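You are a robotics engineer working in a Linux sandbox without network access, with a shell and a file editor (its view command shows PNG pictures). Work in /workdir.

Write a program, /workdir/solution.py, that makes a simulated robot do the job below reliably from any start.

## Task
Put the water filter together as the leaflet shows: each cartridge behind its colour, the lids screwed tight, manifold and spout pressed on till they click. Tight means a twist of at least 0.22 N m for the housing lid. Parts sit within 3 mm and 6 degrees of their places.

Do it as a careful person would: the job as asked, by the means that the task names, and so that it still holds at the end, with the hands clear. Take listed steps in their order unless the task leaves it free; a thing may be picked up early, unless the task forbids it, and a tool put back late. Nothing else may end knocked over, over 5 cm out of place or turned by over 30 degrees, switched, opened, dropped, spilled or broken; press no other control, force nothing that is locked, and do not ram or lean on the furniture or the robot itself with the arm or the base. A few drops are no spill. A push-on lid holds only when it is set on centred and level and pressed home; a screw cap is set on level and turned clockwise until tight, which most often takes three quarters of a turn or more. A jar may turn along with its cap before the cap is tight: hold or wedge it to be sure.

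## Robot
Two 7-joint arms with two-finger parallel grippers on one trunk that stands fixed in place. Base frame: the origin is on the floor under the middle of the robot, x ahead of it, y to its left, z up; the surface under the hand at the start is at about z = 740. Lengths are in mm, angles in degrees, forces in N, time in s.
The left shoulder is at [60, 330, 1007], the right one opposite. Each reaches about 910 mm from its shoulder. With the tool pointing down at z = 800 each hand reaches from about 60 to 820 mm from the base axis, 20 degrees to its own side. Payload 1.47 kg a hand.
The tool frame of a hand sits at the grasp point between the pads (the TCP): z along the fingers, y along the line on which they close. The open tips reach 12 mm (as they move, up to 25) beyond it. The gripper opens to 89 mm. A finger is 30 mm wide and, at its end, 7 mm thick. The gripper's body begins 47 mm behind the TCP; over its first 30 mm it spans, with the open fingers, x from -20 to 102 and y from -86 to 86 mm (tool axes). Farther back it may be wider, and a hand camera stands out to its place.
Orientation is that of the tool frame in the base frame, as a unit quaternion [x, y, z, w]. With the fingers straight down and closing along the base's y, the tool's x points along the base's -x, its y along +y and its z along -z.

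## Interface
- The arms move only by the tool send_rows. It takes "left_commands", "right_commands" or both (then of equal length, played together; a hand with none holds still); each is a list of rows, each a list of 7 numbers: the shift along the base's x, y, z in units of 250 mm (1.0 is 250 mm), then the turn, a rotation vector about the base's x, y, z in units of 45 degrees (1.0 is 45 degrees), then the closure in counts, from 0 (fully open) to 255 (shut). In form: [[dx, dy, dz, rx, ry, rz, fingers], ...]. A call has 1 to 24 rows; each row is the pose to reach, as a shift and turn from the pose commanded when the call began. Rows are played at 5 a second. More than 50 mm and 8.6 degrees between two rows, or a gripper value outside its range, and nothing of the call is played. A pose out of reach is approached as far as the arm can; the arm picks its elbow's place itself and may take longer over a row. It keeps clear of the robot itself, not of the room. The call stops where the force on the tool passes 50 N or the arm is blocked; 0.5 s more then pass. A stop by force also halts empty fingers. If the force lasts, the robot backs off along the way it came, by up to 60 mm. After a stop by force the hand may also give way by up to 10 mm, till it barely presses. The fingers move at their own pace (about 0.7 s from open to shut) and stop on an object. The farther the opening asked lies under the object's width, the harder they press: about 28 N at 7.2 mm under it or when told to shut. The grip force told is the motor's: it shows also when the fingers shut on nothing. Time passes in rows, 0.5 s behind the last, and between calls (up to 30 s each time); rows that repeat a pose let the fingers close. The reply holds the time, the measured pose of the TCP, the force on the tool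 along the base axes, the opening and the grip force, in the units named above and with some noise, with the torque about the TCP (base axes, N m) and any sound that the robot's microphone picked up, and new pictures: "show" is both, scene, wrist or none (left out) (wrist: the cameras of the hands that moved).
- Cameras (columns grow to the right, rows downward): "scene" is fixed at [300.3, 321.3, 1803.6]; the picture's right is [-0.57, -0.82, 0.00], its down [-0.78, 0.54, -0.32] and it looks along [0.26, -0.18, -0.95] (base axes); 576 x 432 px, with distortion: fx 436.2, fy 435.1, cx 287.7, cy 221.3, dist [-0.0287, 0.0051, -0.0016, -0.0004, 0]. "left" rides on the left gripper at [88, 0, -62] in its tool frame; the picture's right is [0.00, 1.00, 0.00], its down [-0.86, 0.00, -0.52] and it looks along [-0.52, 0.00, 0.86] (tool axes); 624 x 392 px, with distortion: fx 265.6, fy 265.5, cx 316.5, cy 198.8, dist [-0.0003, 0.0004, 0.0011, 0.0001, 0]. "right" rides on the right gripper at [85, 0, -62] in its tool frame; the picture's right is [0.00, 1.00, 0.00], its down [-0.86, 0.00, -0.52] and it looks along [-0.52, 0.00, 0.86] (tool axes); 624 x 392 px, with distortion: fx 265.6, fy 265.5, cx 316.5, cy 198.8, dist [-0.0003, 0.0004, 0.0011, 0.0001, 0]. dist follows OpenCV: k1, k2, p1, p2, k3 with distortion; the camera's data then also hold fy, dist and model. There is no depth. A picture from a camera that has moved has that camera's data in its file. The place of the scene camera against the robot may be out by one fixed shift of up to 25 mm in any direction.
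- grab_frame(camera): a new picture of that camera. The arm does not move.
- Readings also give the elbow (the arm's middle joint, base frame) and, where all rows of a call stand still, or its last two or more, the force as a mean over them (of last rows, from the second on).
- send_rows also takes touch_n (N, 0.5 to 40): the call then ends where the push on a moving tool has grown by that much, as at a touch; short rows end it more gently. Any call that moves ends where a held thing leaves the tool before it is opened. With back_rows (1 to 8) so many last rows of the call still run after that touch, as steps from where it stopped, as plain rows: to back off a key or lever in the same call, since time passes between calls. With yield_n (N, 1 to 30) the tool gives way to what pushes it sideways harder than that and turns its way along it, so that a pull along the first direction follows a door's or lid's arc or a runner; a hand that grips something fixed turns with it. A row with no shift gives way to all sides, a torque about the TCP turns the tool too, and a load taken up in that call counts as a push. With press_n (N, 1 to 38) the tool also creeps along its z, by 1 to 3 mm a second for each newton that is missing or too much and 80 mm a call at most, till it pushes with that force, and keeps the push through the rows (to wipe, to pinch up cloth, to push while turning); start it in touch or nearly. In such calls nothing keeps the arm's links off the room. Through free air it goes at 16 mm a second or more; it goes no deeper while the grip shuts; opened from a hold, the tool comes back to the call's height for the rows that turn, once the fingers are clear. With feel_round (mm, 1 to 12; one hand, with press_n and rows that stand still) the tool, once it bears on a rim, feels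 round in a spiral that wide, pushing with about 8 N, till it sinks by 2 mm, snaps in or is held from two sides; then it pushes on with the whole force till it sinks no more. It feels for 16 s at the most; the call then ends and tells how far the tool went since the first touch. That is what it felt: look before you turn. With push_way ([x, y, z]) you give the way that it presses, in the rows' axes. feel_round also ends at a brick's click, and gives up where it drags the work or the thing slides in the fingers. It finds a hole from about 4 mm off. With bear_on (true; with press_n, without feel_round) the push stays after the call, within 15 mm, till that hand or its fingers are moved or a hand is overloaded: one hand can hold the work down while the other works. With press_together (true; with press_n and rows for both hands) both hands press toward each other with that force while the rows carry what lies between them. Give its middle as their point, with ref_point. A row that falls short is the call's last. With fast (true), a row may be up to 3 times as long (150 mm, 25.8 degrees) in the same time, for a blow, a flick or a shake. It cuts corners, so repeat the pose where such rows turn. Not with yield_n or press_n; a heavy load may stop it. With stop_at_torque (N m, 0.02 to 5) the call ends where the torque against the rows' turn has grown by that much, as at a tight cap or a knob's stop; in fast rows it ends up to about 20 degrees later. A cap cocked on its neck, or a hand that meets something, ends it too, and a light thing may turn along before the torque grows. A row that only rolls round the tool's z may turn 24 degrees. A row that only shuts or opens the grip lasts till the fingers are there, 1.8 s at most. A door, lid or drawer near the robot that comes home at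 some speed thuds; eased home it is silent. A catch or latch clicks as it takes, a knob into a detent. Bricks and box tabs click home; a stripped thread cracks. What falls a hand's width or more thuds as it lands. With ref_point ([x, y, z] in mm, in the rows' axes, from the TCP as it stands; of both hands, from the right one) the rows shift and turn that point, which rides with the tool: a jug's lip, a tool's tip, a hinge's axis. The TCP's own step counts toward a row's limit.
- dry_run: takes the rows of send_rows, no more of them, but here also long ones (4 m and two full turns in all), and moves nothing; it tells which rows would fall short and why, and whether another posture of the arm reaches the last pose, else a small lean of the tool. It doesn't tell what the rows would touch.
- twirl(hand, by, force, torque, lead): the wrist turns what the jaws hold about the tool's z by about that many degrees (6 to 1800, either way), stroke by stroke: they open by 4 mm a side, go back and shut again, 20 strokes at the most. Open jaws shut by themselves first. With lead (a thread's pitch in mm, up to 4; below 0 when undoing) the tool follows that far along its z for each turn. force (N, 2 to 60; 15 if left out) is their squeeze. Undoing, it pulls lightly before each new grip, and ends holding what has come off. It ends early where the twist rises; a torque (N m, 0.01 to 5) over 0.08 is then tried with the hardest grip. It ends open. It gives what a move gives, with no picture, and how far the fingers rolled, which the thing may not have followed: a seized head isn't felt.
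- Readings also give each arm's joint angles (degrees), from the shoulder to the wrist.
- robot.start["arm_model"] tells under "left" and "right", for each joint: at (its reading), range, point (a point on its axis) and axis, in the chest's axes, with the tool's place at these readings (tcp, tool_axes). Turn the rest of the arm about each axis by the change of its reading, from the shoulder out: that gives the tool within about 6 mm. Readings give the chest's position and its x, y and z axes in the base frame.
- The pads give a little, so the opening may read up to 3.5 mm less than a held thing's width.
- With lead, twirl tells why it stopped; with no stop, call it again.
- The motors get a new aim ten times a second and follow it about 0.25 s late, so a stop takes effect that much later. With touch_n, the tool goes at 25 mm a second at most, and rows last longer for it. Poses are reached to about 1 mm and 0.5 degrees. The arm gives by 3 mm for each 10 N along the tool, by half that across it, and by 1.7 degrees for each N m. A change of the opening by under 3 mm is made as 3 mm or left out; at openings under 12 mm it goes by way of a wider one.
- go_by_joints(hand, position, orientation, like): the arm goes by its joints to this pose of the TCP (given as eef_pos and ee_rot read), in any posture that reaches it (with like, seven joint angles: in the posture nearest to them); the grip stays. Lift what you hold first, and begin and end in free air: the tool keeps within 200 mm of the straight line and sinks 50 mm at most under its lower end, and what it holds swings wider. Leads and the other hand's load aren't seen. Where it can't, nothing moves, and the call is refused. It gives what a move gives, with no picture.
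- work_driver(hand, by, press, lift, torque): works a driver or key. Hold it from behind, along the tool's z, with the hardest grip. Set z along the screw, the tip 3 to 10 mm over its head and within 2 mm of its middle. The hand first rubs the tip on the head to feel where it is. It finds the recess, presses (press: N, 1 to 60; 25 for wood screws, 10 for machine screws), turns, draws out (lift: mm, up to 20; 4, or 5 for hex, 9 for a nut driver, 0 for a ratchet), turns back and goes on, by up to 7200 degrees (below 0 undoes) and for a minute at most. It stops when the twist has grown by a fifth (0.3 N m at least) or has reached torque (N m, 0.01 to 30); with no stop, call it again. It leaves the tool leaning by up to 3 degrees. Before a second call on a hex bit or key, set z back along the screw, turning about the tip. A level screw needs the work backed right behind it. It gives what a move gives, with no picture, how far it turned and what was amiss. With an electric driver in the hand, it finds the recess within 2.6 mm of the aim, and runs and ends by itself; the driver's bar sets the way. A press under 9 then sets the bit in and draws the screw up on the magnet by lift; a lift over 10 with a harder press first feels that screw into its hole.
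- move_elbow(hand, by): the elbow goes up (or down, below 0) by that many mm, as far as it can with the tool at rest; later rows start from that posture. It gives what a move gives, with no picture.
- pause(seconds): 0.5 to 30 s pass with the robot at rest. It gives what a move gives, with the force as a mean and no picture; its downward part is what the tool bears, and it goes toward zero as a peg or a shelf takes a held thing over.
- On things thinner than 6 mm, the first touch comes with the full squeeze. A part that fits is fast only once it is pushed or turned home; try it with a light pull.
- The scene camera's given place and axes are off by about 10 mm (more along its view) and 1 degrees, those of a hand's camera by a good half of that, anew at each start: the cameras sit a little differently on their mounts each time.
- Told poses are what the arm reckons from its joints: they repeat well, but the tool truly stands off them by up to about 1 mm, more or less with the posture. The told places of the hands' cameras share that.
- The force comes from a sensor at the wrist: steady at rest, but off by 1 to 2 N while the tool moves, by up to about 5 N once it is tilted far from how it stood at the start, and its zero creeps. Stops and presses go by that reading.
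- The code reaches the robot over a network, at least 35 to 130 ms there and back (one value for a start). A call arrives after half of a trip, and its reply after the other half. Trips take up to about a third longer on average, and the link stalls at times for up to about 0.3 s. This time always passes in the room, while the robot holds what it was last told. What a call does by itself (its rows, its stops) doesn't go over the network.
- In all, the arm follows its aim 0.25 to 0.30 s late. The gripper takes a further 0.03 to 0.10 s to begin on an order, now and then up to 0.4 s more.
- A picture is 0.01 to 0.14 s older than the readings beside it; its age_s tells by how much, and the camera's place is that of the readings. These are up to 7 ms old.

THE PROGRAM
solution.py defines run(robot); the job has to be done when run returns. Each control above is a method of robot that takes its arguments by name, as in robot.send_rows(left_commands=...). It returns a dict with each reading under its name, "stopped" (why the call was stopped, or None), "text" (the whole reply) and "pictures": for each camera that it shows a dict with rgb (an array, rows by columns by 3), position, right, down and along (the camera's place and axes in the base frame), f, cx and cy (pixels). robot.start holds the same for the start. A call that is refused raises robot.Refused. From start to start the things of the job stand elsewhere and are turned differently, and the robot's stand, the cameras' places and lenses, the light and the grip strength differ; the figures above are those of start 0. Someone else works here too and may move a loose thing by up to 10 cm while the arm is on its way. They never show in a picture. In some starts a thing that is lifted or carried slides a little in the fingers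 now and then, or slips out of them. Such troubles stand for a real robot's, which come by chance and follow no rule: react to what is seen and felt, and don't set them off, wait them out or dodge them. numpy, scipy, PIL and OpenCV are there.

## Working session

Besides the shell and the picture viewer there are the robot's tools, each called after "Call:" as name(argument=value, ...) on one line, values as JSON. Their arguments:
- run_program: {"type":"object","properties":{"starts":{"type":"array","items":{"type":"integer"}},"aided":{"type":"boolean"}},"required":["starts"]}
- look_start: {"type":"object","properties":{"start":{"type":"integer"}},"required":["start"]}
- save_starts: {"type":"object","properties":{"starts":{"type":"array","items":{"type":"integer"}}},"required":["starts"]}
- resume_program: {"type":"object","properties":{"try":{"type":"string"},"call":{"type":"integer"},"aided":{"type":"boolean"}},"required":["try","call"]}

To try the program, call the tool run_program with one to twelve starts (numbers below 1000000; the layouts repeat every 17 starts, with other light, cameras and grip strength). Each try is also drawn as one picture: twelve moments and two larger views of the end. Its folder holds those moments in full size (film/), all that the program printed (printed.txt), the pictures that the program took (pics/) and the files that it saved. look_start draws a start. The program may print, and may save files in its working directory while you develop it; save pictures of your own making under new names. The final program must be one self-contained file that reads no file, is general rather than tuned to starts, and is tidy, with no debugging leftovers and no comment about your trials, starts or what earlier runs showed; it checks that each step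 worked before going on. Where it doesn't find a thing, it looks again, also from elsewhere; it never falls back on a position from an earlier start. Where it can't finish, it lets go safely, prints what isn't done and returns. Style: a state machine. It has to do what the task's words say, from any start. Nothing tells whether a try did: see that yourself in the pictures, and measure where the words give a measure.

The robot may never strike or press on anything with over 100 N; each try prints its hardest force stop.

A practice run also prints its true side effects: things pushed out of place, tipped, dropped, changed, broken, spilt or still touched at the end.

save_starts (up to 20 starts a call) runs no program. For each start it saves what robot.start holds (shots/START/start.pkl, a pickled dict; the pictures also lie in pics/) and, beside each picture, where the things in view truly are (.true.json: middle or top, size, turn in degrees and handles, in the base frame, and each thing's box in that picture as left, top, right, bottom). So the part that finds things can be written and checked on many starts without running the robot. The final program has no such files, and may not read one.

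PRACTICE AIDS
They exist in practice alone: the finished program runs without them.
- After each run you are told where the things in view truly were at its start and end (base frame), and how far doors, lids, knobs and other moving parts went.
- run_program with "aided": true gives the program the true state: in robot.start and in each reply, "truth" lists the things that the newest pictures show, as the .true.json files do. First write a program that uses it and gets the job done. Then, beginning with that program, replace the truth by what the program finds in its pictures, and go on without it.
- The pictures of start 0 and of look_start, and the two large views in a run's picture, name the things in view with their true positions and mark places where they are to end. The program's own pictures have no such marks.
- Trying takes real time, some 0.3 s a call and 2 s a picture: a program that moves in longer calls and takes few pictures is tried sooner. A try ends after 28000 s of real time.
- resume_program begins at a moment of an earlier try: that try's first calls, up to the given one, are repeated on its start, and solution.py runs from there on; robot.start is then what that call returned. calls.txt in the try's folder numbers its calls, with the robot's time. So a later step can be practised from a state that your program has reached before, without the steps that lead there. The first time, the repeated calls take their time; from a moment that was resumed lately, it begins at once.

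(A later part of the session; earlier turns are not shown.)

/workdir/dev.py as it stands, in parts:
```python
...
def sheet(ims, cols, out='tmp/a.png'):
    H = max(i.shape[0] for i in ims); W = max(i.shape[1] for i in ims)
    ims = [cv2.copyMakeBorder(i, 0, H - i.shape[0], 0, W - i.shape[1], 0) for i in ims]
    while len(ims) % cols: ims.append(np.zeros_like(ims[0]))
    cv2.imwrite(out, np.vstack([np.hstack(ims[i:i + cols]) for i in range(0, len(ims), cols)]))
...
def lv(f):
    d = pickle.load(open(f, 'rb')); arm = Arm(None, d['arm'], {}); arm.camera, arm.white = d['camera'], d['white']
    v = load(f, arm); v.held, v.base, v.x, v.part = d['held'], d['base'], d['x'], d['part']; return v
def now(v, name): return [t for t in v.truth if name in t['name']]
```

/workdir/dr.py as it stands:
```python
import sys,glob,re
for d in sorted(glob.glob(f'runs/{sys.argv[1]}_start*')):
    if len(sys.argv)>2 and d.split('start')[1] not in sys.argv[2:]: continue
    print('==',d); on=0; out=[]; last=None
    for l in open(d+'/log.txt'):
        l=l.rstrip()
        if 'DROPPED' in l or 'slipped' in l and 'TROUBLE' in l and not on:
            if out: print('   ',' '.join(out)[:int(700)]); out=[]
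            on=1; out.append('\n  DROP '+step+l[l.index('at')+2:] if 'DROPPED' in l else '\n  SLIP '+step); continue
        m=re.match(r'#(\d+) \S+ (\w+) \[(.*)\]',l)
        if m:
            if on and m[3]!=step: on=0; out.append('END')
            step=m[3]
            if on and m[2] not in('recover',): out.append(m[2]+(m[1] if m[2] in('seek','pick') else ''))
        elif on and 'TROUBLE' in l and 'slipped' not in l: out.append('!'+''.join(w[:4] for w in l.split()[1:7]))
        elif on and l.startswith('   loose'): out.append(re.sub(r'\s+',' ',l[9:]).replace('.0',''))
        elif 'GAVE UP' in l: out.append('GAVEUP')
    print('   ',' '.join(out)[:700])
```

Call:
run_program(starts=[0,1,2,3,5,6,7,9,10,11,12,14], aided=true)

```text
start 0: the program ran to its end; ended at 1357 s after 554 calls; force stops 0; side effects: none; picture: runs/038_start0/film.png
truly, at the start (base frame, mm): water filter base middle [575.0, 155.0, 817.0], turned -92.0 degrees; sediment cartridge middle [714.0, 459.0, 796.0], turned 179.0 degrees; sealing ring middle [535.0, 516.0, 753.0], turned -47.0 degrees; carbon cartridge middle [695.0, 377.0, 796.0], turned -90.0 degrees; sealing ring middle [491.0, 352.0, 754.0], turned 102.0 degrees; mineral cartridge middle [698.0, 625.0, 790.0], turned -11.0 degrees; sealing ring middle [600.0, 359.0, 753.0], turned -48.0 degrees; housing lid middle [560.0, -77.0, 772.0], turned -90.0 degrees; housing lid middle [560.0, -160.0, 772.0], turned -90.0 degrees; housing lid middle [560.0, -243.0, 772.0], turned -90.0 degrees; pipe manifold middle [650.0, -160.0, 767.0], turned -90.0 degrees; swivel spout middle [725.0, -156.0, 795.0], turned -180.0 degrees; filter lid tray middle [635.0, -160.0, 758.0], turned -90.0 degrees; water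 filter leaflet middle [892.0, 156.0, 873.0], turned -90.0 degrees
truly, at the end (base frame, mm): water filter base middle [575.0, 155.0, 817.0], turned -92.0 degrees; sediment cartridge middle [587.0, 260.0, 820.0], turned 70.0 degrees; sealing ring middle [535.0, 516.0, 753.0], turned -47.0 degrees; carbon cartridge middle [584.0, 174.0, 820.0], turned 2.0 degrees; sealing ring middle [491.0, 352.0, 754.0], turned 102.0 degrees; mineral cartridge middle [582.0, 90.0, 820.0], turned -11.0 degrees; sealing ring middle [600.0, 359.0, 753.0], turned -48.0 degrees; housing lid middle [560.0, -77.0, 772.0], turned -90.0 degrees; housing lid middle [560.0, -160.0, 772.0], turned -90.0 degrees; housing lid middle [560.0, -243.0, 772.0], turned -90.0 degrees; pipe manifold middle [650.0, -160.0, 767.0], turned -90.0 degrees; swivel spout middle [725.0, -156.0, 795.0], turned -180.0 degrees; cartridge tray middle [635.0, 460.0, 748.0], turned -90.0 degrees

start 1: the program ran to its end; ended at 1309 s after 437 calls; force stops 0; side effects: none; picture: runs/038_start1/film.png
truly, at the start (base frame, mm): water filter base middle [570.0, -1.0, 817.0], turned -82.0 degrees; sediment cartridge middle [645.0, 310.0, 796.0], turned -90.0 degrees; sealing ring middle [442.0, 142.0, 742.0], turned 10.0 degrees; carbon cartridge middle [645.0, 227.0, 796.0], turned -90.0 degrees; sealing ring middle [714.0, 402.0, 758.0], turned -147.0 degrees; mineral cartridge middle [645.0, 393.0, 796.0], turned -90.0 degrees; sealing ring middle [617.0, 479.0, 742.0], turned 15.0 degrees; housing lid middle [483.0, -229.0, 772.0], turned -88.0 degrees; housing lid middle [486.0, -312.0, 772.0], turned -88.0 degrees; housing lid middle [489.0, -395.0, 772.0], turned -88.0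 degrees; pipe manifold middle [576.0, -308.0, 767.0], turned -88.0 degrees; swivel spout middle [650.0, -302.0, 795.0], turned -178.0 degrees; filter lid tray middle [561.0, -309.0, 758.0], turned -88.0 degrees
truly, at the end (base frame, mm): water filter base middle [553.0, 39.0, 817.0], turned -82.0 degrees; sediment cartridge middle [644.0, 324.0, 796.0], turned -91.0 degrees; sealing ring middle [442.0, 142.0, 742.0], turned 10.0 degrees; carbon cartridge middle [642.0, 241.0, 796.0], turned -91.0 degrees; sealing ring middle [715.0, 414.0, 758.0], turned -148.0 degrees; mineral cartridge middle [645.0, 406.0, 796.0], turned -91.0 degrees; sealing ring middle [618.0, 487.0, 742.0], turned 13.0 degrees; housing lid middle [559.0, 60.0, 866.0], turned 111.0 degrees; housing lid middle [547.0, 144.0, 866.0], turned 141.0 degrees; housing lid middle [572.0, -24.0, 866.0], turned -96.0 degrees; pipe manifold middle [564.0, 31.0, 902.0], turned -82.0 degrees; swivel spout middle [632.0, -237.0, 810.0], turned -102.0 degrees; cartridge tray middle [584.0, 325.0, 748.0], turned -91.0 degrees

start 2: the program ran to its end; ended at 1125 s after 504 calls; force stops 0; side effects: none; picture: runs/038_start2/film.png
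truly, at the start (base frame, mm): water filter base middle [499.0, 55.0, 817.0], turned -91.0 degrees; sediment cartridge middle [595.0, 360.0, 796.0], turned -90.0 degrees; sealing ring middle [660.0, 496.0, 753.0], turned -169.0 degrees; carbon cartridge middle [605.0, 295.0, 796.0], turned 25.0 degrees; sealing ring middle [393.0, 414.0, 755.0], turned -104.0 degrees; mineral cartridge middle [595.0, 443.0, 796.0], turned -90.0 degrees; sealing ring middle [630.0, 213.0, 753.0], turned 170.0 degrees; housing lid middle [460.0, -177.0, 772.0], turned -90.0 degrees; housing lid middle [460.0, -260.0, 772.0], turned -90.0 degrees; housing lid middle [474.0, -354.0, 772.0], turned 149.0 degrees; pipe manifold middle [550.0, -260.0, 767.0], turned -90.0 degrees; swivel spout middle [625.0, -256.0, 795.0], turned -180.0 degrees; filter lid tray middle [535.0, -260.0, 758.0], turned -90.0 degrees; cartridge tray middle [535.0, 360.0, 748.0], turned -90.0 degrees; water filter leaflet middle [798.0, 73.0, 873.0], turned -87.0 degrees
truly, at the end (base frame, mm): water filter base middle [499.0, 55.0, 817.0], turned -91.0 degrees; sediment cartridge middle [512.0, 159.0, 820.0], turned -85.0 degrees; sealing ring middle [660.0, 496.0, 753.0], turned -169.0 degrees; carbon cartridge middle [625.0, 167.0, 758.0], turned 73.0 degrees; sealing ring middle [393.0, 414.0, 755.0], turned -104.0 degrees; mineral cartridge middle [595.0, 350.0, 796.0], turned 121.0 degrees; sealing ring middle [630.0, 213.0, 754.0], turned 170.0 degrees; housing lid middle [460.0, -177.0, 772.0], turned -90.0 degrees; housing lid middle [460.0, -260.0, 772.0], turned -90.0 degrees; housing lid middle [474.0, -354.0, 772.0], turned 149.0 degrees; pipe manifold middle [550.0, -260.0, 767.0], turned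 -90.0 degrees; swivel spout middle [625.0, -256.0, 795.0], turned -180.0 degrees; cartridge tray middle [535.0, 360.0, 748.0], turned -90.0 degrees

start 3: the program crashed; ended at 1076 s after 360 calls; force stops 0; side effects: none; picture: runs/038_start3/film.png
truly, at the start (base frame, mm): water filter base middle [572.0, 159.0, 817.0], turned -94.0 degrees; sediment cartridge middle [632.0, 481.0, 796.0], turned -70.0 degrees; sealing ring middle [636.0, 635.0, 742.0], turned 162.0 degrees; carbon cartridge middle [628.0, 365.0, 796.0], turned 31.0 degrees; sealing ring middle [763.0, 517.0, 742.0], turned -46.0 degrees; mineral cartridge middle [645.0, 543.0, 796.0], turned -90.0 degrees; sealing ring middle [501.0, 584.0, 758.0], turned -178.0 degrees; housing lid middle [489.0, -89.0, 772.0], turned 84.0 degrees; housing lid middle [507.0, -166.0, 772.0], turned -89.0 degrees; housing lid middle [508.0, -249.0, 772.0], turned -89.0 degrees; pipe manifold middle [597.0, -164.0, 767.0], turned -89.0 degrees; swivel spout middle [672.0, -159.0, 795.0], turned -179.0 degrees; cartridge tray middle [585.0, 460.0, 748.0], turned -90.0 degrees; filter lid tray middle [582.0, -165.0, 758.0], turned -89.0 degrees
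truly, at the end (base frame, mm): water filter base middle [570.0, 158.0, 817.0], turned -95.0 degrees; sediment cartridge middle [632.0, 481.0, 796.0], turned -70.0 degrees; sealing ring middle [636.0, 635.0, 742.0], turned 162.0 degrees; carbon cartridge middle [628.0, 365.0, 796.0], turned 31.0 degrees; sealing ring middle [763.0, 517.0, 742.0], turned -46.0 degrees; mineral cartridge middle [645.0, 543.0, 796.0], turned -90.0 degrees; sealing ring middle [501.0, 584.0, 758.0], turned -178.0 degrees; housing lid middle [589.0, 262.0, 866.0], turned -131.0 degrees; housing lid middle [581.0, 177.0, 866.0], turned 89.0 degrees; housing lid middle [573.0, 92.0, 866.0], turned 116.0 degrees; pipe manifold middle [521.0, 88.0, 791.0], turned -92.0 degrees; swivel spout middle [587.0, -35.0, 764.0], turned 91.0 degrees; filter lid tray middle [582.0, -165.0, 758.0], turned -89.0 degrees; cartridge tray middle [585.0, 460.0, 748.0], turned -90.0 degrees; water filter leaflet middle [870.0, 177.0, 873.0], turned -96.0 degrees
Traceback (most recent call last):
  File "solution.py", line 2, in run
    def run(robot): devrun.run(robot, drop='mix', goon=True)
                    ~~~~~~~~~~^^^^^^^^^^^^^^^^^^^^^^^^^^^^^^
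  File "/workdir/devrun.py", line 105, in run
    job.step = Step(job.part, job.step.x); job.run()
                                           ~~~~~~~^^
  File "/workdir/src/f_job.py", line 60, in run
    state = state() if self.step.setbacks < MOST_SETBACKS else self.finish
            ~~~~~^^
  File "/workdir/devrun.py", line 74, in g
    try: nxt = f()
               ~^^
  File "/workdir/src/f_job.py", line 386, in seek
    if norm((point - self.step.place(self.base, 0).p)[:2]) < 45 and self.sight_in_place():
                                                                    ~~~~~~~~~~~~~~~~~~~^^
  File "/workdir/src/f_job.py", line 634, in sight_in_place
    self.note_base(views[-1])
    ~~~~~~~~~~~~~~^^^^^^^^^^^
  File "/workdir/src/f_job.py", line 246, in note_base
    base, quality = refine(guess, (4, 4, 0, 0, 0, 1), outline, [view], signal=signal)
                    ~~~~~~^^^^^^^^^^^^^^^^^^^^^^^^^^^^^^^^^^^^^^^^^^^^^^^^^^^^^^^^^^^
  File "/workdir/src/b_vision.py", line 205, in refine
    step, quality = fit(lambda x, view: view.camera.inverse() @ pose.nudged(x), spread, outline, views, **options)
                    ~~~^^^^^^^^^^^^^^^^^^^^^^^^^^^^^^^^^^^^^^^^^^^^^^^^^^^^^^^^^^^^^^^^^^^^^^^^^^^^^^^^^^^^^^^^^^^
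  File "/workdir/src/b_vision.py", line 191, in fit
    edges = [find_edges(view, place, outline(place.inverse().p), reach, signal)
                                     ~~~~~~~^^^^^^^^^^^^^^^^^^^
  File "/workdir/src/f_job.py", line 236, in supports
    return np.vstack([below.outline(eye - foot) + np.r_[foot, 0, 0, 0] for foot in feet])
           ~~~~~~~~~^^^^^^^^^^^^^^^^^^^^^^^^^^^^^^^^^^^^^^^^^^^^^^^^^^^^^^^^^^^^^^^^^^^^^
ValueError: need at least one array to concatenate

start 5: the program crashed; ended at 840 s after 303 calls; force stops 0; side effects: wf ring1 on the floor; picture: runs/038_start5/film.png
truly, at the start (base frame, mm): water filter base middle [557.0, 190.0, 817.0], turned -88.0 degrees; sediment cartridge middle [649.0, 499.0, 796.0], turned -135.0 degrees; sealing ring middle [574.0, 603.0, 753.0], turned 101.0 degrees; carbon cartridge middle [645.0, 427.0, 796.0], turned -90.0 degrees; sealing ring middle [433.0, 354.0, 751.0], turned 50.0 degrees; mineral cartridge middle [645.0, 593.0, 796.0], turned -90.0 degrees; sealing ring middle [519.0, 692.0, 742.0], turned -172.0 degrees; housing lid middle [511.0, -8.0, 772.0], turned -20.0 degrees; housing lid middle [510.0, -110.0, 772.0], turned -90.0 degrees; housing lid middle [495.0, -212.0, 772.0], turned 2.0 degrees; pipe manifold middle [600.0, -110.0, 767.0], turned -90.0 degrees; swivel spout middle [675.0, -106.0, 795.0], turned -180.0 degrees; filter lid tray middle [585.0, -110.0, 758.0], turned -90.0 degrees; cartridge tray middle [585.0, 510.0, 748.0], turned -90.0 degrees
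truly, at the end (base frame, mm): water filter base middle [555.0, 191.0, 817.0], turned -92.0 degrees; sediment cartridge middle [649.0, 499.0, 796.0], turned -135.0 degrees; sealing ring middle [574.0, 603.0, 753.0], turned 101.0 degrees; carbon cartridge middle [645.0, 427.0, 796.0], turned -90.0 degrees; mineral cartridge middle [645.0, 593.0, 796.0], turned -90.0 degrees; sealing ring middle [519.0, 692.0, 742.0], turned -172.0 degrees; housing lid middle [567.0, 296.0, 866.0], turned 140.0 degrees; housing lid middle [564.0, 211.0, 866.0], turned 119.0 degrees; housing lid middle [562.0, 126.0, 866.0], turned -172.0 degrees; pipe manifold middle [433.0, 224.0, 752.0], turned -89.0 degrees; swivel spout middle [494.0, 26.0, 760.0], turned 111.0 degrees; filter lid tray middle [583.0, -110.0, 758.0], turned -90.0 degrees; cartridge tray middle [585.0, 510.0, 748.0], turned -90.0 degrees; water filter leaflet middle [859.0, 190.0, 873.0], turned -89.0 degrees
Traceback (most recent call last):
  File "solution.py", line 2, in run
    def run(robot): devrun.run(robot, drop='mix', goon=True)
                    ~~~~~~~~~~^^^^^^^^^^^^^^^^^^^^^^^^^^^^^^
  File "/workdir/devrun.py", line 105, in run
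    job.step = Step(job.part, job.step.x); job.run()
                                           ~~~~~~~^^
  File "/workdir/src/f_job.py", line 60, in run
    state = state() if self.step.setbacks < MOST_SETBACKS else self.finish
            ~~~~~^^
  File "/workdir/devrun.py", line 74, in g
    try: nxt = f()
               ~^^
  File "/workdir/src/f_job.py", line 386, in seek
    if norm((point - self.step.place(self.base, 0).p)[:2]) < 45 and self.sight_in_place():
                                                                    ~~~~~~~~~~~~~~~~~~~^^
  File "/workdir/src/f_job.py", line 634, in sight_in_place
    self.note_base(views[-1])
    ~~~~~~~~~~~~~~^^^^^^^^^^^
  File "/workdir/src/f_job.py", line 246, in note_base
    base, quality = refine(guess, (4, 4, 0, 0, 0, 1), outline, [view], signal=signal)
                    ~~~~~~^^^^^^^^^^^^^^^^^^^^^^^^^^^^^^^^^^^^^^^^^^^^^^^^^^^^^^^^^^^
  File "/workdir/src/b_vision.py", line 205, in refine
    step, quality = fit(lambda x, view: view.camera.inverse() @ pose.nudged(x), spread, outline, views, **options)
                    ~~~^^^^^^^^^^^^^^^^^^^^^^^^^^^^^^^^^^^^^^^^^^^^^^^^^^^^^^^^^^^^^^^^^^^^^^^^^^^^^^^^^^^^^^^^^^^
  File "/workdir/src/b_vision.py", line 191, in fit
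    edges = [find_edges(view, place, outline(place.inverse().p), reach, signal)
                                     ~~~~~~~^^^^^^^^^^^^^^^^^^^
  File "/workdir/src/f_job.py", line 236, in supports
    return np.vstack([below.outline(eye - foot) + np.r_[foot, 0, 0, 0] for foot in feet])
           ~~~~~~~~~^^^^^^^^^^^^^^^^^^^^^^^^^^^^^^^^^^^^^^^^^^^^^^^^^^^^^^^^^^^^^^^^^^^^^
ValueError: need at least one array to concatenate

start 6: the program ran to its end; ended at 694 s after 395 calls; force stops 0; side effects: none; picture: runs/038_start6/film.png
truly, at the start (base frame, mm): water filter base middle [452.0, 198.0, 817.0], turned -91.0 degrees; sediment cartridge middle [545.0, 510.0, 796.0], turned -90.0 degrees; sealing ring middle [472.0, 658.0, 753.0], turned 77.0 degrees; carbon cartridge middle [563.0, 410.0, 796.0], turned 134.0 degrees; sealing ring middle [340.0, 274.0, 742.0], turned 12.0 degrees; mineral cartridge middle [545.0, 593.0, 796.0], turned -90.0 degrees; sealing ring middle [487.0, 420.0, 748.0], turned 75.0 degrees; housing lid middle [437.0, -30.0, 772.0], turned -115.0 degrees; housing lid middle [410.0, -110.0, 772.0], turned -90.0 degrees; housing lid middle [410.0, -193.0, 772.0], turned -90.0 degrees; pipe manifold middle [500.0, -110.0, 767.0], turned -90.0 degrees; swivel spout middle [575.0, -106.0, 795.0], turned -180.0 degrees; filter lid tray middle [485.0, -110.0, 758.0], turned -90.0 degrees; cartridge tray middle [485.0, 510.0, 748.0], turned -90.0 degrees; water filter leaflet middle [769.0, 227.0, 873.0], turned -91.0 degrees
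truly, at the end (base frame, mm): water filter base middle [452.0, 198.0, 817.0], turned -91.0 degrees; sediment cartridge middle [464.0, 302.0, 820.0], turned -121.0 degrees; sealing ring middle [460.0, 133.0, 837.0], turned 20.0 degrees; carbon cartridge middle [461.0, 217.0, 820.0], turned 102.0 degrees; sealing ring middle [464.0, 302.0, 837.0], turned 24.0 degrees; mineral cartridge middle [459.0, 134.0, 820.0], turned -143.0 degrees; sealing ring middle [462.0, 216.0, 837.0], turned -153.0 degrees; housing lid middle [437.0, -30.0, 772.0], turned -115.0 degrees; housing lid middle [410.0, -110.0, 772.0], turned -90.0 degrees; housing lid middle [410.0, -193.0, 772.0], turned -90.0 degrees; pipe manifold middle [500.0, -110.0, 767.0], turned -90.0 degrees; swivel spout middle [575.0, -106.0, 795.0], turned -180.0 degrees; cartridge tray middle [485.0, 510.0, 748.0], turned -90.0 degrees

start 7: the program ran to its end; ended at 650 s after 375 calls; force stops 0; side effects: none; picture: runs/038_start7/film.png
truly, at the start (base frame, mm): water filter base middle [576.0, 38.0, 817.0], turned -91.0 degrees; sediment cartridge middle [645.0, 360.0, 796.0], turned -90.0 degrees; sealing ring middle [434.0, 292.0, 752.0], turned 74.0 degrees; carbon cartridge middle [662.0, 253.0, 796.0], turned 45.0 degrees; sealing ring middle [477.0, 441.0, 754.0], turned 48.0 degrees; mineral cartridge middle [646.0, 413.0, 796.0], turned 18.0 degrees; sealing ring middle [724.0, 355.0, 757.0], turned -155.0 degrees; housing lid middle [513.0, -163.0, 772.0], turned -63.0 degrees; housing lid middle [510.0, -260.0, 772.0], turned -90.0 degrees; housing lid middle [510.0, -343.0, 772.0], turned -90.0 degrees; pipe manifold middle [600.0, -260.0, 767.0], turned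 -90.0 degrees; swivel spout middle [675.0, -256.0, 795.0], turned -180.0 degrees; filter lid tray middle [585.0, -260.0, 758.0], turned -90.0 degrees
truly, at the end (base frame, mm): water filter base middle [576.0, 38.0, 817.0], turned -91.0 degrees; sediment cartridge middle [587.0, 143.0, 820.0], turned -142.0 degrees; carbon cartridge middle [585.0, 58.0, 820.0], turned 25.0 degrees; sealing ring middle [588.0, 143.0, 837.0], turned -29.0 degrees; mineral cartridge middle [584.0, -26.0, 820.0], turned -23.0 degrees; sealing ring middle [585.0, 59.0, 837.0], turned 142.0 degrees; housing lid middle [513.0, -163.0, 772.0], turned -63.0 degrees; housing lid middle [510.0, -260.0, 772.0], turned -90.0 degrees; housing lid middle [510.0, -343.0, 772.0], turned -90.0 degrees; pipe manifold middle [600.0, -260.0, 767.0], turned -90.0 degrees; swivel spout middle [675.0, -256.0, 795.0], turned -180.0 degrees; cartridge tray middle [585.0, 360.0, 748.0], turned -90.0 degrees

start 9: the program ran to its end; ended at 1953 s after 806 calls; force stops 0; side effects: none; picture: runs/038_start9/film.png
truly, at the start (base frame, mm): water filter base middle [435.0, 160.0, 817.0], turned -90.0 degrees; sediment cartridge middle [523.0, 465.0, 796.0], turned 18.0 degrees; sealing ring middle [457.0, 566.0, 758.0], turned 89.0 degrees; carbon cartridge middle [543.0, 377.0, 796.0], turned -89.0 degrees; sealing ring middle [363.0, 465.0, 755.0], turned 149.0 degrees; mineral cartridge middle [535.0, 549.0, 796.0], turned -72.0 degrees; sealing ring middle [361.0, 364.0, 756.0], turned 141.0 degrees; housing lid middle [404.0, -72.0, 772.0], turned -94.0 degrees; housing lid middle [398.0, -155.0, 772.0], turned -94.0 degrees; housing lid middle [392.0, -238.0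, 772.0], turned -94.0 degrees; pipe manifold middle [488.0, -161.0, 767.0], turned -94.0 degrees; swivel spout middle [563.0, -162.0, 795.0], turned 176.0 degrees; cartridge tray middle [482.0, 459.0, 748.0], turned -89.0 degrees; filter lid tray middle [473.0, -160.0, 758.0], turned -94.0 degrees; water filter leaflet middle [748.0, 163.0, 873.0], turned -94.0 degrees
truly, at the end (base frame, mm): water filter base middle [435.0, 160.0, 817.0], turned -90.0 degrees; sediment cartridge middle [444.0, 264.0, 820.0], turned 62.0 degrees; sealing ring middle [455.0, 571.0, 758.0], turned 89.0 degrees; carbon cartridge middle [621.0, 273.0, 758.0], turned 30.0 degrees; mineral cartridge middle [443.0, 94.0, 820.0], turned 3.0 degrees; sealing ring middle [361.0, 364.0, 756.0], turned 141.0 degrees; housing lid middle [404.0, -72.0, 772.0], turned -94.0 degrees; housing lid middle [398.0, -155.0, 772.0], turned -94.0 degrees; housing lid middle [392.0, -238.0, 772.0], turned -94.0 degrees; pipe manifold middle [488.0, -161.0, 767.0], turned -94.0 degrees; swivel spout middle [563.0, -162.0, 795.0], turned 176.0 degrees; cartridge tray middle [482.0, 459.0, 748.0], turned -89.0 degrees

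start 10: the program ran to its end; ended at 1134 s after 431 calls; force stops 0; side effects: none; picture: runs/038_start10/film.png
truly, at the start (base frame, mm): water filter base middle [476.0, 207.0, 817.0], turned -88.0 degrees; sediment cartridge middle [559.0, 484.0, 796.0], turned 111.0 degrees; sealing ring middle [558.0, 569.0, 748.0], turned 70.0 degrees; carbon cartridge middle [544.0, 412.0, 796.0], turned 139.0 degrees; sealing ring middle [391.0, 498.0, 754.0], turned -55.0 degrees; mineral cartridge middle [478.0, 735.0, 790.0], turned 116.0 degrees; sealing ring middle [630.0, 460.0, 754.0], turned 167.0 degrees; housing lid middle [410.0, -23.0, 772.0], turned -79.0 degrees; housing lid middle [390.0, -98.0, 772.0], turned -93.0 degrees; housing lid middle [385.0, -181.0, 772.0], turned -93.0 degrees; pipe manifold middle [479.0, -102.0, 767.0], turned -93.0 degrees; swivel spout middle [554.0, -102.0, 795.0], turned 177.0 degrees; cartridge tray middle [485.0, 510.0, 748.0], turned -90.0 degrees; filter lid tray middle [465.0, -101.0, 758.0], turned -93.0 degrees; water filter leaflet middle [747.0, 183.0, 873.0], turned -88.0 degrees
truly, at the end (base frame, mm): water filter base middle [476.0, 207.0, 817.0], turned -88.0 degrees; sediment cartridge middle [458.0, 390.0, 771.0], turned 101.0 degrees; sealing ring middle [558.0, 569.0, 748.0], turned 70.0 degrees; carbon cartridge middle [484.0, 229.0, 820.0], turned 54.0 degrees; sealing ring middle [391.0, 498.0, 754.0], turned -55.0 degrees; mineral cartridge middle [192.0, 59.0, 64.0], turned 74.0 degrees; sealing ring middle [630.0, 460.0, 754.0], turned 167.0 degrees; housing lid middle [410.0, -23.0, 772.0], turned -79.0 degrees; housing lid middle [390.0, -98.0, 772.0], turned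 -93.0 degrees; housing lid middle [385.0, -181.0, 772.0], turned -93.0 degrees; pipe manifold middle [479.0, -102.0, 767.0], turned -93.0 degrees; swivel spout middle [554.0, -102.0, 795.0], turned 177.0 degrees; cartridge tray middle [485.0, 510.0, 748.0], turned -90.0 degrees

start 11: the program ran to its end; ended at 453 s after 217 calls; force stops 0; side effects: none; picture: runs/038_start11/film.png
truly, at the start (base frame, mm): water filter base middle [496.0, 101.0, 817.0], turned -97.0 degrees; sediment cartridge middle [580.0, 440.0, 796.0], turned -62.0 degrees; sealing ring middle [633.0, 223.0, 742.0], turned 26.0 degrees; carbon cartridge middle [600.0, 351.0, 796.0], turned -45.0 degrees; sealing ring middle [421.0, 438.0, 755.0], turned 91.0 degrees; mineral cartridge middle [466.0, 612.0, 790.0], turned -116.0 degrees; sealing ring middle [679.0, 538.0, 752.0], turned -128.0 degrees; housing lid middle [451.0, -131.0, 772.0], turned -90.0 degrees; housing lid middle [450.0, -214.0, 772.0], turned -90.0 degrees; housing lid middle [450.0, -297.0, 772.0], turned -90.0 degrees; pipe manifold middle [540.0, -214.0, 767.0], turned -90.0 degrees; swivel spout middle [615.0, -210.0, 795.0], turned -180.0 degrees; water filter leaflet middle [794.0, 108.0, 873.0], turned -87.0 degrees; cartridge tray middle [535.0, 410.0, 748.0], turned -90.0 degrees; filter lid tray middle [525.0, -214.0, 758.0], turned -90.0 degrees
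truly, at the end (base frame, mm): water filter base middle [496.0, 101.0, 817.0], turned -97.0 degrees; sediment cartridge middle [517.0, 205.0, 820.0], turned -161.0 degrees; sealing ring middle [633.0, 223.0, 742.0], turned 26.0 degrees; carbon cartridge middle [507.0, 120.0, 820.0], turned -8.0 degrees; sealing ring middle [421.0, 438.0, 755.0], turned 91.0 degrees; mineral cartridge middle [496.0, 35.0, 820.0], turned -1.0 degrees; sealing ring middle [679.0, 538.0, 752.0], turned -128.0 degrees; housing lid middle [451.0, -131.0, 772.0], turned -90.0 degrees; housing lid middle [450.0, -214.0, 772.0], turned -90.0 degrees; housing lid middle [450.0, -297.0, 772.0], turned -90.0 degrees; pipe manifold middle [540.0, -214.0, 767.0], turned -90.0 degrees; swivel spout middle [615.0, -210.0, 795.0], turned -180.0 degrees; cartridge tray middle [535.0, 410.0, 748.0], turned -90.0 degrees

start 12: the program ran to its end; ended at 770 s after 439 calls; force stops 0; side effects: none; picture: runs/038_start12/film.png
truly, at the start (base frame, mm): water filter base middle [561.0, 95.0, 817.0], turned -90.0 degrees; sediment cartridge middle [630.0, 441.0, 796.0], turned -7.0 degrees; sealing ring middle [730.0, 393.0, 742.0], turned 75.0 degrees; carbon cartridge middle [616.0, 312.0, 796.0], turned -92.0 degrees; sealing ring middle [428.0, 201.0, 742.0], turned -173.0 degrees; mineral cartridge middle [766.0, 473.0, 790.0], turned -174.0 degrees; sealing ring middle [456.0, 393.0, 753.0], turned -74.0 degrees; housing lid middle [526.0, -127.0, 772.0], turned -108.0 degrees; housing lid middle [521.0, -224.0, 772.0], turned 94.0 degrees; housing lid middle [520.0, -304.0, 772.0], turned 94.0 degrees; pipe manifold middle [592.0, -216.0, 767.0], turned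 -90.0 degrees; swivel spout middle [667.0, -211.0, 795.0], turned -179.0 degrees; filter lid tray middle [577.0, -216.0, 758.0], turned -90.0 degrees
truly, at the end (base frame, mm): water filter base middle [561.0, 95.0, 817.0], turned -90.0 degrees; sediment cartridge middle [569.0, 200.0, 820.0], turned -36.0 degrees; sealing ring middle [569.0, 115.0, 837.0], turned -82.0 degrees; carbon cartridge middle [570.0, 114.0, 820.0], turned -110.0 degrees; sealing ring middle [568.0, 200.0, 837.0], turned -147.0 degrees; mineral cartridge middle [570.0, 31.0, 820.0], turned 145.0 degrees; sealing ring middle [570.0, 31.0, 837.0], turned -26.0 degrees; housing lid middle [526.0, -127.0, 772.0], turned -108.0 degrees; housing lid middle [521.0, -224.0, 772.0], turned 94.0 degrees; housing lid middle [520.0, -304.0, 772.0], turned 94.0 degrees; pipe manifold middle [592.0, -216.0, 767.0], turned -90.0 degrees; swivel spout middle [667.0, -211.0, 795.0], turned -179.0 degrees; cartridge tray middle [559.0, 397.0, 748.0], turned -92.0 degrees

start 14: the program ran to its end; ended at 681 s after 421 calls; force stops 0; side effects: none; picture: runs/038_start14/film.png
truly, at the start (base frame, mm): water filter base middle [526.0, 10.0, 817.0], turned -88.0 degrees; sediment cartridge middle [577.0, 308.0, 796.0], turned 31.0 degrees; sealing ring middle [390.0, 373.0, 754.0], turned 84.0 degrees; carbon cartridge middle [595.0, 227.0, 796.0], turned -90.0 degrees; sealing ring middle [469.0, 356.0, 755.0], turned -157.0 degrees; mineral cartridge middle [526.0, 527.0, 790.0], turned -96.0 degrees; sealing ring middle [390.0, 134.0, 742.0], turned 137.0 degrees; housing lid middle [450.0, -222.0, 772.0], turned -95.0 degrees; housing lid middle [443.0, -305.0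, 772.0], turned -95.0 degrees; housing lid middle [450.0, -392.0, 772.0], turned 81.0 degrees; pipe manifold middle [533.0, -312.0, 767.0], turned -95.0 degrees; swivel spout middle [608.0, -314.0, 795.0], turned 176.0 degrees; cartridge tray middle [535.0, 310.0, 748.0], turned -90.0 degrees; filter lid tray middle [518.0, -311.0, 758.0], turned -95.0 degrees
truly, at the end (base frame, mm): water filter base middle [526.0, 10.0, 817.0], turned -88.0 degrees; sediment cartridge middle [532.0, 116.0, 820.0], turned 15.0 degrees; sealing ring middle [537.0, -55.0, 837.0], turned -106.0 degrees; carbon cartridge middle [535.0, 30.0, 820.0], turned -117.0 degrees; sealing ring middle [534.0, 31.0, 837.0], turned 19.0 degrees; mineral cartridge middle [537.0, -55.0, 820.0], turned -152.0 degrees; sealing ring middle [532.0, 115.0, 837.0], turned 134.0 degrees; housing lid middle [450.0, -222.0, 772.0], turned -95.0 degrees; housing lid middle [443.0, -305.0, 772.0], turned -95.0 degrees; housing lid middle [450.0, -392.0, 772.0], turned 81.0 degrees; pipe manifold middle [533.0, -312.0, 767.0], turned -95.0 degrees; swivel spout middle [608.0, -314.0, 795.0], turned 176.0 degrees; filter lid tray middle [518.0, -311.0, 758.0], turned -95.0 degrees; cartridge tray middle [535.0, 310.0, 748.0], turned -90.0 degrees
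```

```bash
cd /workdir; python dr.py 038 | sed -E 's/( find[^ ]* pick[0-9]+ ![a-z]+)( find pick[0-9]+ ![a-z]+){3,}/\1 .../' | cut -c1-520
```

```text
== runs/038_start0
    
  DROP white cartridge on housing 1 [666.3 383.7 960.3] 2 10 seek54 [([685, 439, 763], 90, 'err [-0.3 0.4 -0.4] tilt 89.9/90')] find pick73 align set_on check END
    
  DROP black cartridge on housing 2 [597.8 199.3 959.8] 10 14 seek115 [([693, 166, 759], 91, 'err [ 0.5 0.6 -0.3] tilt 91/90')] find pick146 align put_down find pick172 align put_down find pick197 align set_on check !itisnotinitsplac seek235 [] find sweep !itisnowhtobeseen find sweep !itisnowhtobeseen find sweep find !itisnotwheritwas find sweep !itisnowhtobeseen finish GAVEUP END
    
  DROP orange cartridge on housing 3 [652.9 426.9 955.1] 6 27 seek379 [([753, 391, 764], 91, 'err [ 0.7 0.1 -0.5] tilt 90.8/90')] find pick398 align set_on check !itisnotinitsplac seek437 [] find sweep !itisnowhtobeseen find sweep !itisnowhtobeseen find sweep !itisnowhtobeseen find sweep !itisnowhtobeseen finish GAVEUP finish
== runs/038_start1
    
  DROP spout [ 614.7 -205.1  903.9] 11 25 seek202 [([428, 79, 749], 74, 'err [-152.7 288.5 -49.1] tilt 73.8/7')] find !itisnotwheritwas find sweep find !itisnotwheritwas find !itisnotwheritwas find !itisnotwheritwas find !itisnotwheritwas find !itisnotwheritwas find !itisnotwheritwas find !itisnotwheritwas find !itisnotwheritwas find !itisnotwheritwas find sweep find !itisnotwheritwas find !itisnotwheritwas find !itisnotwheritwas find !itisnotwheritwas find !itisnotwheritwas finish GAVEUP finish
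== runs/038_start10
    
  DROP white cartridge on housing 1 [502.9 360.6 960.3] 4 9 seek57 [([507, 399, 763], 82, 'err [-0.5 -0.8 -0.8] tilt 82.1/82')] find pick74 !therisnowaytogrip ... finish GAVEUP END
    
  DROP black cartridge on housing 2 [510.1 305.9 960.7] 3 9 seek250 [([520, 365, 777], 97, 'err [ 0.1 -0.1 0.4] tilt 97.4/97')] find pick267 align set_on check END
    
  DROP orange cartridge on housing 3 [488.5 141.6 958.2] 24 26 !thearmdidnotgetthro seek312 [] find sweep !itisnowhtobeseen find sweep !itisnowhtobeseen find sweep !itisnowhtobeseen find sweep !itisnowhtobeseen finish GAVEUP finish
== runs/038_start11
    
  DROP white cartridge on housing 1 [532.4 256.2 959. ] 6 11 seek56 [([541, 310, 766], 91, 'err [0.2 0.7 1. ] tilt 90.7/90')] find pick73 align set_on check END
    
  DROP black cartridge on housing 2 [507.6 119.8 960.3] 13 15 !thearmdidnotgetthro put_down find !itisnotwheritwas find pick132 align set_on check END
    
  DROP orange cartridge on housing 3 [483.  295.3 953.2] 10 26 seek171 [([479, 323, 771], 88, 'err [-0.3 0.6 -0.3] tilt 87.8/88')] find pick188 align set_on check finish
== runs/038_start12
    
  DROP sealing ring on housing 1 [468.2 224.1 812.7] 3 15 seek140 [([453, 210, 742], 0, 'err [-0.4 -0.3 0.5] tilt 0/0'), ([457, 394, 753], 8, 'err [1.4 0.8 0.1] tilt 8.3/9'), ([731, 392, 742], 0, 'err [ 1.5 -0.5 0.5] tilt 0/0')] find pick153 !itisnotwheritwas find !itisnotwheritwas find pick172 align set_on check level_ring check END
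    
  DROP sealing ring on housing 2 [525.3 242.1 910.9] 14 23 seek240 [([513, 231, 766], 49, 'err [-0.6 -0.1 3.3] tilt 49.2/50'), ([731, 393, 742], 0, 'err [ 1.5 -0.4 0.5] tilt 0/0')] find pick253 align set_on check END
    
  DROP sealing ring on housing 3 [618.  257.8 911.4] 8 23 seek356 [([608, 265, 762], 30, 'err [0.2 0. 0.5] tilt 29.9/30')] find pick369 align put_down find pick393 align set_on check level_ring check finish
== runs/038_start14
    
  DROP sealing ring on housing 1 [452.2 102.7 819.5] 4 15 seek144 [([411, 118, 742], 0, 'err [1.1 0.1 0.5] tilt 0/0'), ([469, 358, 756], 14, 'err [0.1 1.9 0.7] tilt 13.9/14'), ([390, 375, 753], 24, 'err [-0.4 1.8 -0.6] tilt 24.3/25')] find pick157 align set_on check level_ring check END
    
  DROP sealing ring on housing 2 [498.3 180.  915.4] 11 19 seek221 [([442, 209, 753], 9, 'err [-0.2 1.2 0.1] tilt 9.2/170'), ([389, 375, 754], 24, 'err [-0.9 2.1 -0.5] tilt 24/25')] find pick234 align set_on check level_ring check END
    
  DROP sealing ring on housing 3 [464.9 140.5 897.2] 21 40 seek302 [([461, 143, 762], 41, 'err [0.7 0.7 2.2] tilt 41.3/43')] find pick319 !thefingdidnotcloson find pick336 !thefingdidnotcloson find pick352 align put_down find pick376 align set_on check level_ring check finish
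== runs/038_start2
    
  DROP white cartridge on housing 1 [512.2 159.4 959.6] 8 10 !thearmdidnotgetthro put_down find pick63 align set_on check END
    
  DROP black cartridge on housing 2 [510.3  75.3 960.1] 12 15 seek103 [([674, 152, 758], 89, 'err [ 1.1 -0.8 0.5] tilt 89.5/90')] find pick132 !therisnowaytogrip ... finish GAVEUP END
    
  DROP orange cartridge on housing 3 [506.7 -10.3 960.7] 19 22 seek319 [([707, -11, 758], 89, 'err [ 0.9 -1.6 1.2] tilt 89.1/90')] find pick352 align put_down find pick378 align put_down find pick403 align put_down find !itisnotwheritwas find sweep !itisnowhtobeseen find sweep !itisnowhtobeseen find sweep !itisnowhtobeseen finish GAVEUP finish
== runs/038_start3
    
  DROP manifold [509.8 119.9 938.7] 14 25 seek169 [([521, 87, 774], 0, 'err [-1. -0.7 4. ] tilt 0.4/0')] find pick187 !therisnowaytogrip ... finish GAVEUP END
    
  DROP spout [592.5 -22.6 864.6] 8 22 seek355
== runs/038_start5
    
  DROP manifold [469.5 226.8 936.7] 22 24 seek170 [] find sweep !itisnowhtobeseen find sweep !itisnowhtobeseen find sweep !itisnowhtobeseen find sweep !itisnowhtobeseen finish GAVEUP END
    
  DROP spout [580.   32.5 982.2] 14 22 seek298
== runs/038_start6
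    
  DROP sealing ring on housing 1 [499.6 386.4 890.4] 7 20 seek139 [([340, 274, 742], 0, 'err [-0.3 0.2 0.5] tilt 0/0'), ([482, 395, 755], 13, 'err [ 0.2 0.8 -0.1] tilt 13.3/13'), ([472, 659, 753], 22, 'err [ 0.2 0.7 -0.1] tilt 22.4/23'), ([491, 602, 789], 43, 'err [ 18.8 -56.2 36. ] tilt 43.4/23'), ([500, 645, 767], 44, 'err [ 27.9 -12.7 14.5] tilt 43.6/23'), ([467, 633, 779], 61, 'err [ -4.9 -24.5 25.7] tilt 61/23')] find pick152 !itisnotwheritwas find !itisnotwheritwas find pick171 align set_on check END
    
  DROP sealing ring on housing 2 [488.  305.5 912.8] 9 18 seek265 [([487, 381, 758], 20, 'err [-0.5 0.8 -0.3] tilt 19.9/160'), ([471, 658, 753], 22, 'err [-0.7 -0.4 0.2] tilt 22.5/23')] find pick278 align set_on check END
    
  DROP sealing ring on housing 3 [451.  411.5 803.5] 8 24 seek331 [([469, 446, 754], 10, 'err [ 0.2 0.4 -0.5] tilt 10.4/11')] find pick344 align set_on check level_ring check finish
== runs/038_start7
    
  DROP sealing ring on housing 1 [527.2 198.  889.9] 17 34 seek141 [([476, 444, 754], 12, 'err [-0.6 3. 0.1] tilt 11.6/11'), ([516, 196, 761], 36, 'err [0.3 1.3 3. ] tilt 35.6/37'), ([726, 358, 755], 30, 'err [ 2.4 3.2 -1.6] tilt 29.7/31')] find pick156 align set_on check level_ring check END
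    
  DROP sealing ring on housing 2 [494.3 188.4 864.4] 3 23 seek220 [([726, 358, 756], 30, '')] find pick233 align set_on check level_ring check END GAVEUP
== runs/038_start9
    
  DROP white cartridge on housing 1 [474.  340.8 960.4] 4 10 seek52 [([551, 485, 764], 90, 'err [ 0.9 0.3 -0.4] tilt 90.3/90')] find pick69 align put_down find pick95 align put_down find pick119 align put_down find pick143 !itisnotwheritwas find !itisnotwheritwas find pick167 align put_down find pick192 align put_down find pick220 align put_down seek234 [([501, 483, 763], 90, 'err [ 0.5 1. -0.5] tilt 89.9/90')] find pick251 align set_on check !itisnotinitsplac seek291 [] find sweep !itisnowhtobeseen find sweep find
    
  DROP black cartridge on housing 2 [444.  181.1 959. ] 7 10 seek381 [([597, 317, 758], 91, 'err [ 1. 0.6 -0.9] tilt 90.6/90')] find pick412 !therisnowaytogrip ... finish GAVEUP END
    
  SLIP orange cartridge on housing 3 seek584 [([535, 548, 746], 0, 'err [0. 0.8 0. ] tilt 0/0')] find pick597 seek609 [([534, 547, 746], 0, 'err [0.3 0. 0. ] tilt 0/0')] find pick622 align
    
  DROP orange cartridge on housing 3 [473.5 246.2 960.6] 13 23 seek637 [([462, 340, 764], 90, 'err [ 0.3 0.2 -0.2] tilt 90.4/90')] find pick654 align put_down find pick678 align set_on check !itisnotinitsplac seek713 [] find sweep !itisnowhtobeseen find sweep !itisnowhtobeseen find sweep !itisnowhtobeseen finish GAVEUP finish
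```

```bash
cd /workdir && sed -n '/^#115 /,/^#240 /p' runs/038_start0/log.txt | cut -c1-190 | head -50; echo; tail -n +$(grep -n 'housing 3' runs/038_start7/log.txt | sed -n '7p' | cut -d: -f1) runs/038_start7/log.txt | head -20 | cut -c1-150; cat > t13.py <<'E'
from dev import *
ims=[]
for f in sorted(glob.glob('runs/038_start0/v02[12]*_check*'))[:2]+sorted(glob.glob('runs/038_start0/v02[01]*_align*'))[:1]+sorted(glob.glob('runs/038_start0/v019*_pick*'))[:1]:
    v=lv(f); ims.append(np.ascontiguousarray(v.raw[::-1,::-1,::-1])); print(f,[(t['centre'],t['tilt']) for t in now(v,'carbon')])
sheet(ims,2)
E
python t13.py
```

```text
#115 252s seek [black cartridge on housing 2]
   loose [([693.0, 166.0, 759.0], 91, 'err [ 0.5  0.6 -0.3] tilt 91.0/90')]
#137 286s find [black cartridge on housing 2]
   left [692.7 165.5 757.5] err [ 0.2  0.1 -0.7] tilt 90.3/90
#146 320s pick [black cartridge on housing 2]
   tool [705.7 187.7 773.9] lean [13.9 -7.8  0. ] twist 73 opening 36.4 held [28.4  0.   7.7]
#157 347s align [black cartridge on housing 2]
#157 347s put_down [black cartridge on housing 2]
#163 365s find [black cartridge on housing 2]
   left [677.2 382.7 764.6] err [-0.4 -0.5  0.5] tilt 90.2/90
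#172 388s pick [black cartridge on housing 2]
   tool [708.1 465.8 779. ] lean [-15.    5.6   0. ] twist 58 opening 36.0 held [81.4  0.  38.6]
#183 415s align [black cartridge on housing 2]
#183 415s put_down [black cartridge on housing 2]
#189 430s find [black cartridge on housing 2]
   left [745.3 468.7 764.5] err [ 0.3 -0.2  0.2] tilt 90.3/90
#197 450s pick [black cartridge on housing 2]
   tool [650.  449.5 772.7] lean [ 11.  -54.9   0. ] twist 180 opening 36.4 held [46.9  0.  85. ]
#206 469s align [black cartridge on housing 2]
   #207 posture left [102.5, 35.2, -90.7, 134.5, 51.1, 13.9, -127.3]
   hold [45.6 -0.  86.9] d [-1.4 -0.   2. ] [0. 0. 0.] before err [-0.1  0.7  0.4] tilt 34.0/146 after err [ 1.3  0.9 -1.6] tilt 34.0/146 0.68
#216 488s set_on [black cartridge on housing 2]
   foot [ 0.2  0.8 -1.8]
#221 498s check [black cartridge on housing 2]
   TROUBLE it is not in its place left [576.7 142.1 950.1] 88.7
   > black cartridge on housing 2: it is not in its place
#233 514s recover [black cartridge on housing 2]
#235 518s seek [black cartridge on housing 2]
   loose []
#257 556s find [black cartridge on housing 2]
#257 556s sweep [black cartridge on housing 2]
   #261 posture left [47.2, -1.3, -70.2, 100.4, -0.9, 80.5, -151.6]
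   TROUBLE it is nowhere to be seen right [ 575.  -280.3 1070.4] 88.7
   > black cartridge on housing 2: it is nowhere to be seen
#279 631s recover [black cartridge on housing 2]
#281 657s find [black cartridge on housing 2]
#281 657s sweep [black cartridge on housing 2]
   TROUBLE it is nowhere to be seen right [ 549.8 -280.2 1069.7] 88.7
   > black cartridge on housing 2: it is nowhere to be seen
#305 731s recover [black cartridge on housing 2]
#307 756s find [black cartridge on housing 2]
#307 756s sweep [black cartridge on housing 2]
#329 823s find [black cartridge on housing 2]
   TROUBLE it is not where it was seen right [ 648.6 -629.6 1012.1] 88.7
   > black cartridge on housing 2: it is not where it was seen
#337 859s recover [black cartridge on housing 2]
#339 867s find [black cartridge on housing 2]
#339 867s sweep [black cartridge on housing 2]
   #355 posture right [91.5, -27.2, -74.4, 102.7, -26.2, 85.8, -98.9]
   TROUBLE it is nowhere to be seen right [ 574.9 -280.  1070.4] 88.7

#279 443s sweep [sealing ring on housing 3]
   #293 posture right [90.5, -26.5, -74.0, 103.1, -25.5, 85.1, -99.5]
   TROUBLE it is nowhere to be seen right [ 600.  -280.1 1070.4] 88.9
   > sealing ring on housing 3: it is nowhere to be seen
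#302 490s recover [sealing ring on housing 3]
#304 495s find [sealing ring on housing 3]
   right [585.2  60.  837.8] err [0.2 1.  0.8] tilt 0.2/0
#304 495s sweep [sealing ring on housing 3]
   TROUBLE it is nowhere to be seen right [ 574.8 -280.2 1070.8] 88.9
   > sealing ring on housing 3: it is nowhere to be seen
#326 543s recover [sealing ring on housing 3]
#328 548s find [sealing ring on housing 3]
   right [585.2  60.  837.8] err [0.2 1.  0.8] tilt 0.2/0
#328 548s sweep [sealing ring on housing 3]
   TROUBLE it is nowhere to be seen right [ 549.8 -279.7 1070.5] 88.9
   > sealing ring on housing 3: it is nowhere to be seen
#350 593s recover [sealing ring on housing 3]
#352 599s find [sealing ring on housing 3]
   right [585.2  60.  837.8] err [0.2 1.  0.8] tilt 0.2/0
#352 599s sweep [sealing ring on housing 3]
runs/038_start0/v0223_check_black.pkl [([584.0, 174.0, 820.0], 180)]
runs/038_start0/v0225_check_black.pkl [([584.0, 174.0, 820.0], 180)]
runs/038_start0/v0209_align_black.pkl [([584.0, 175.0, 916.0], 180)]
```

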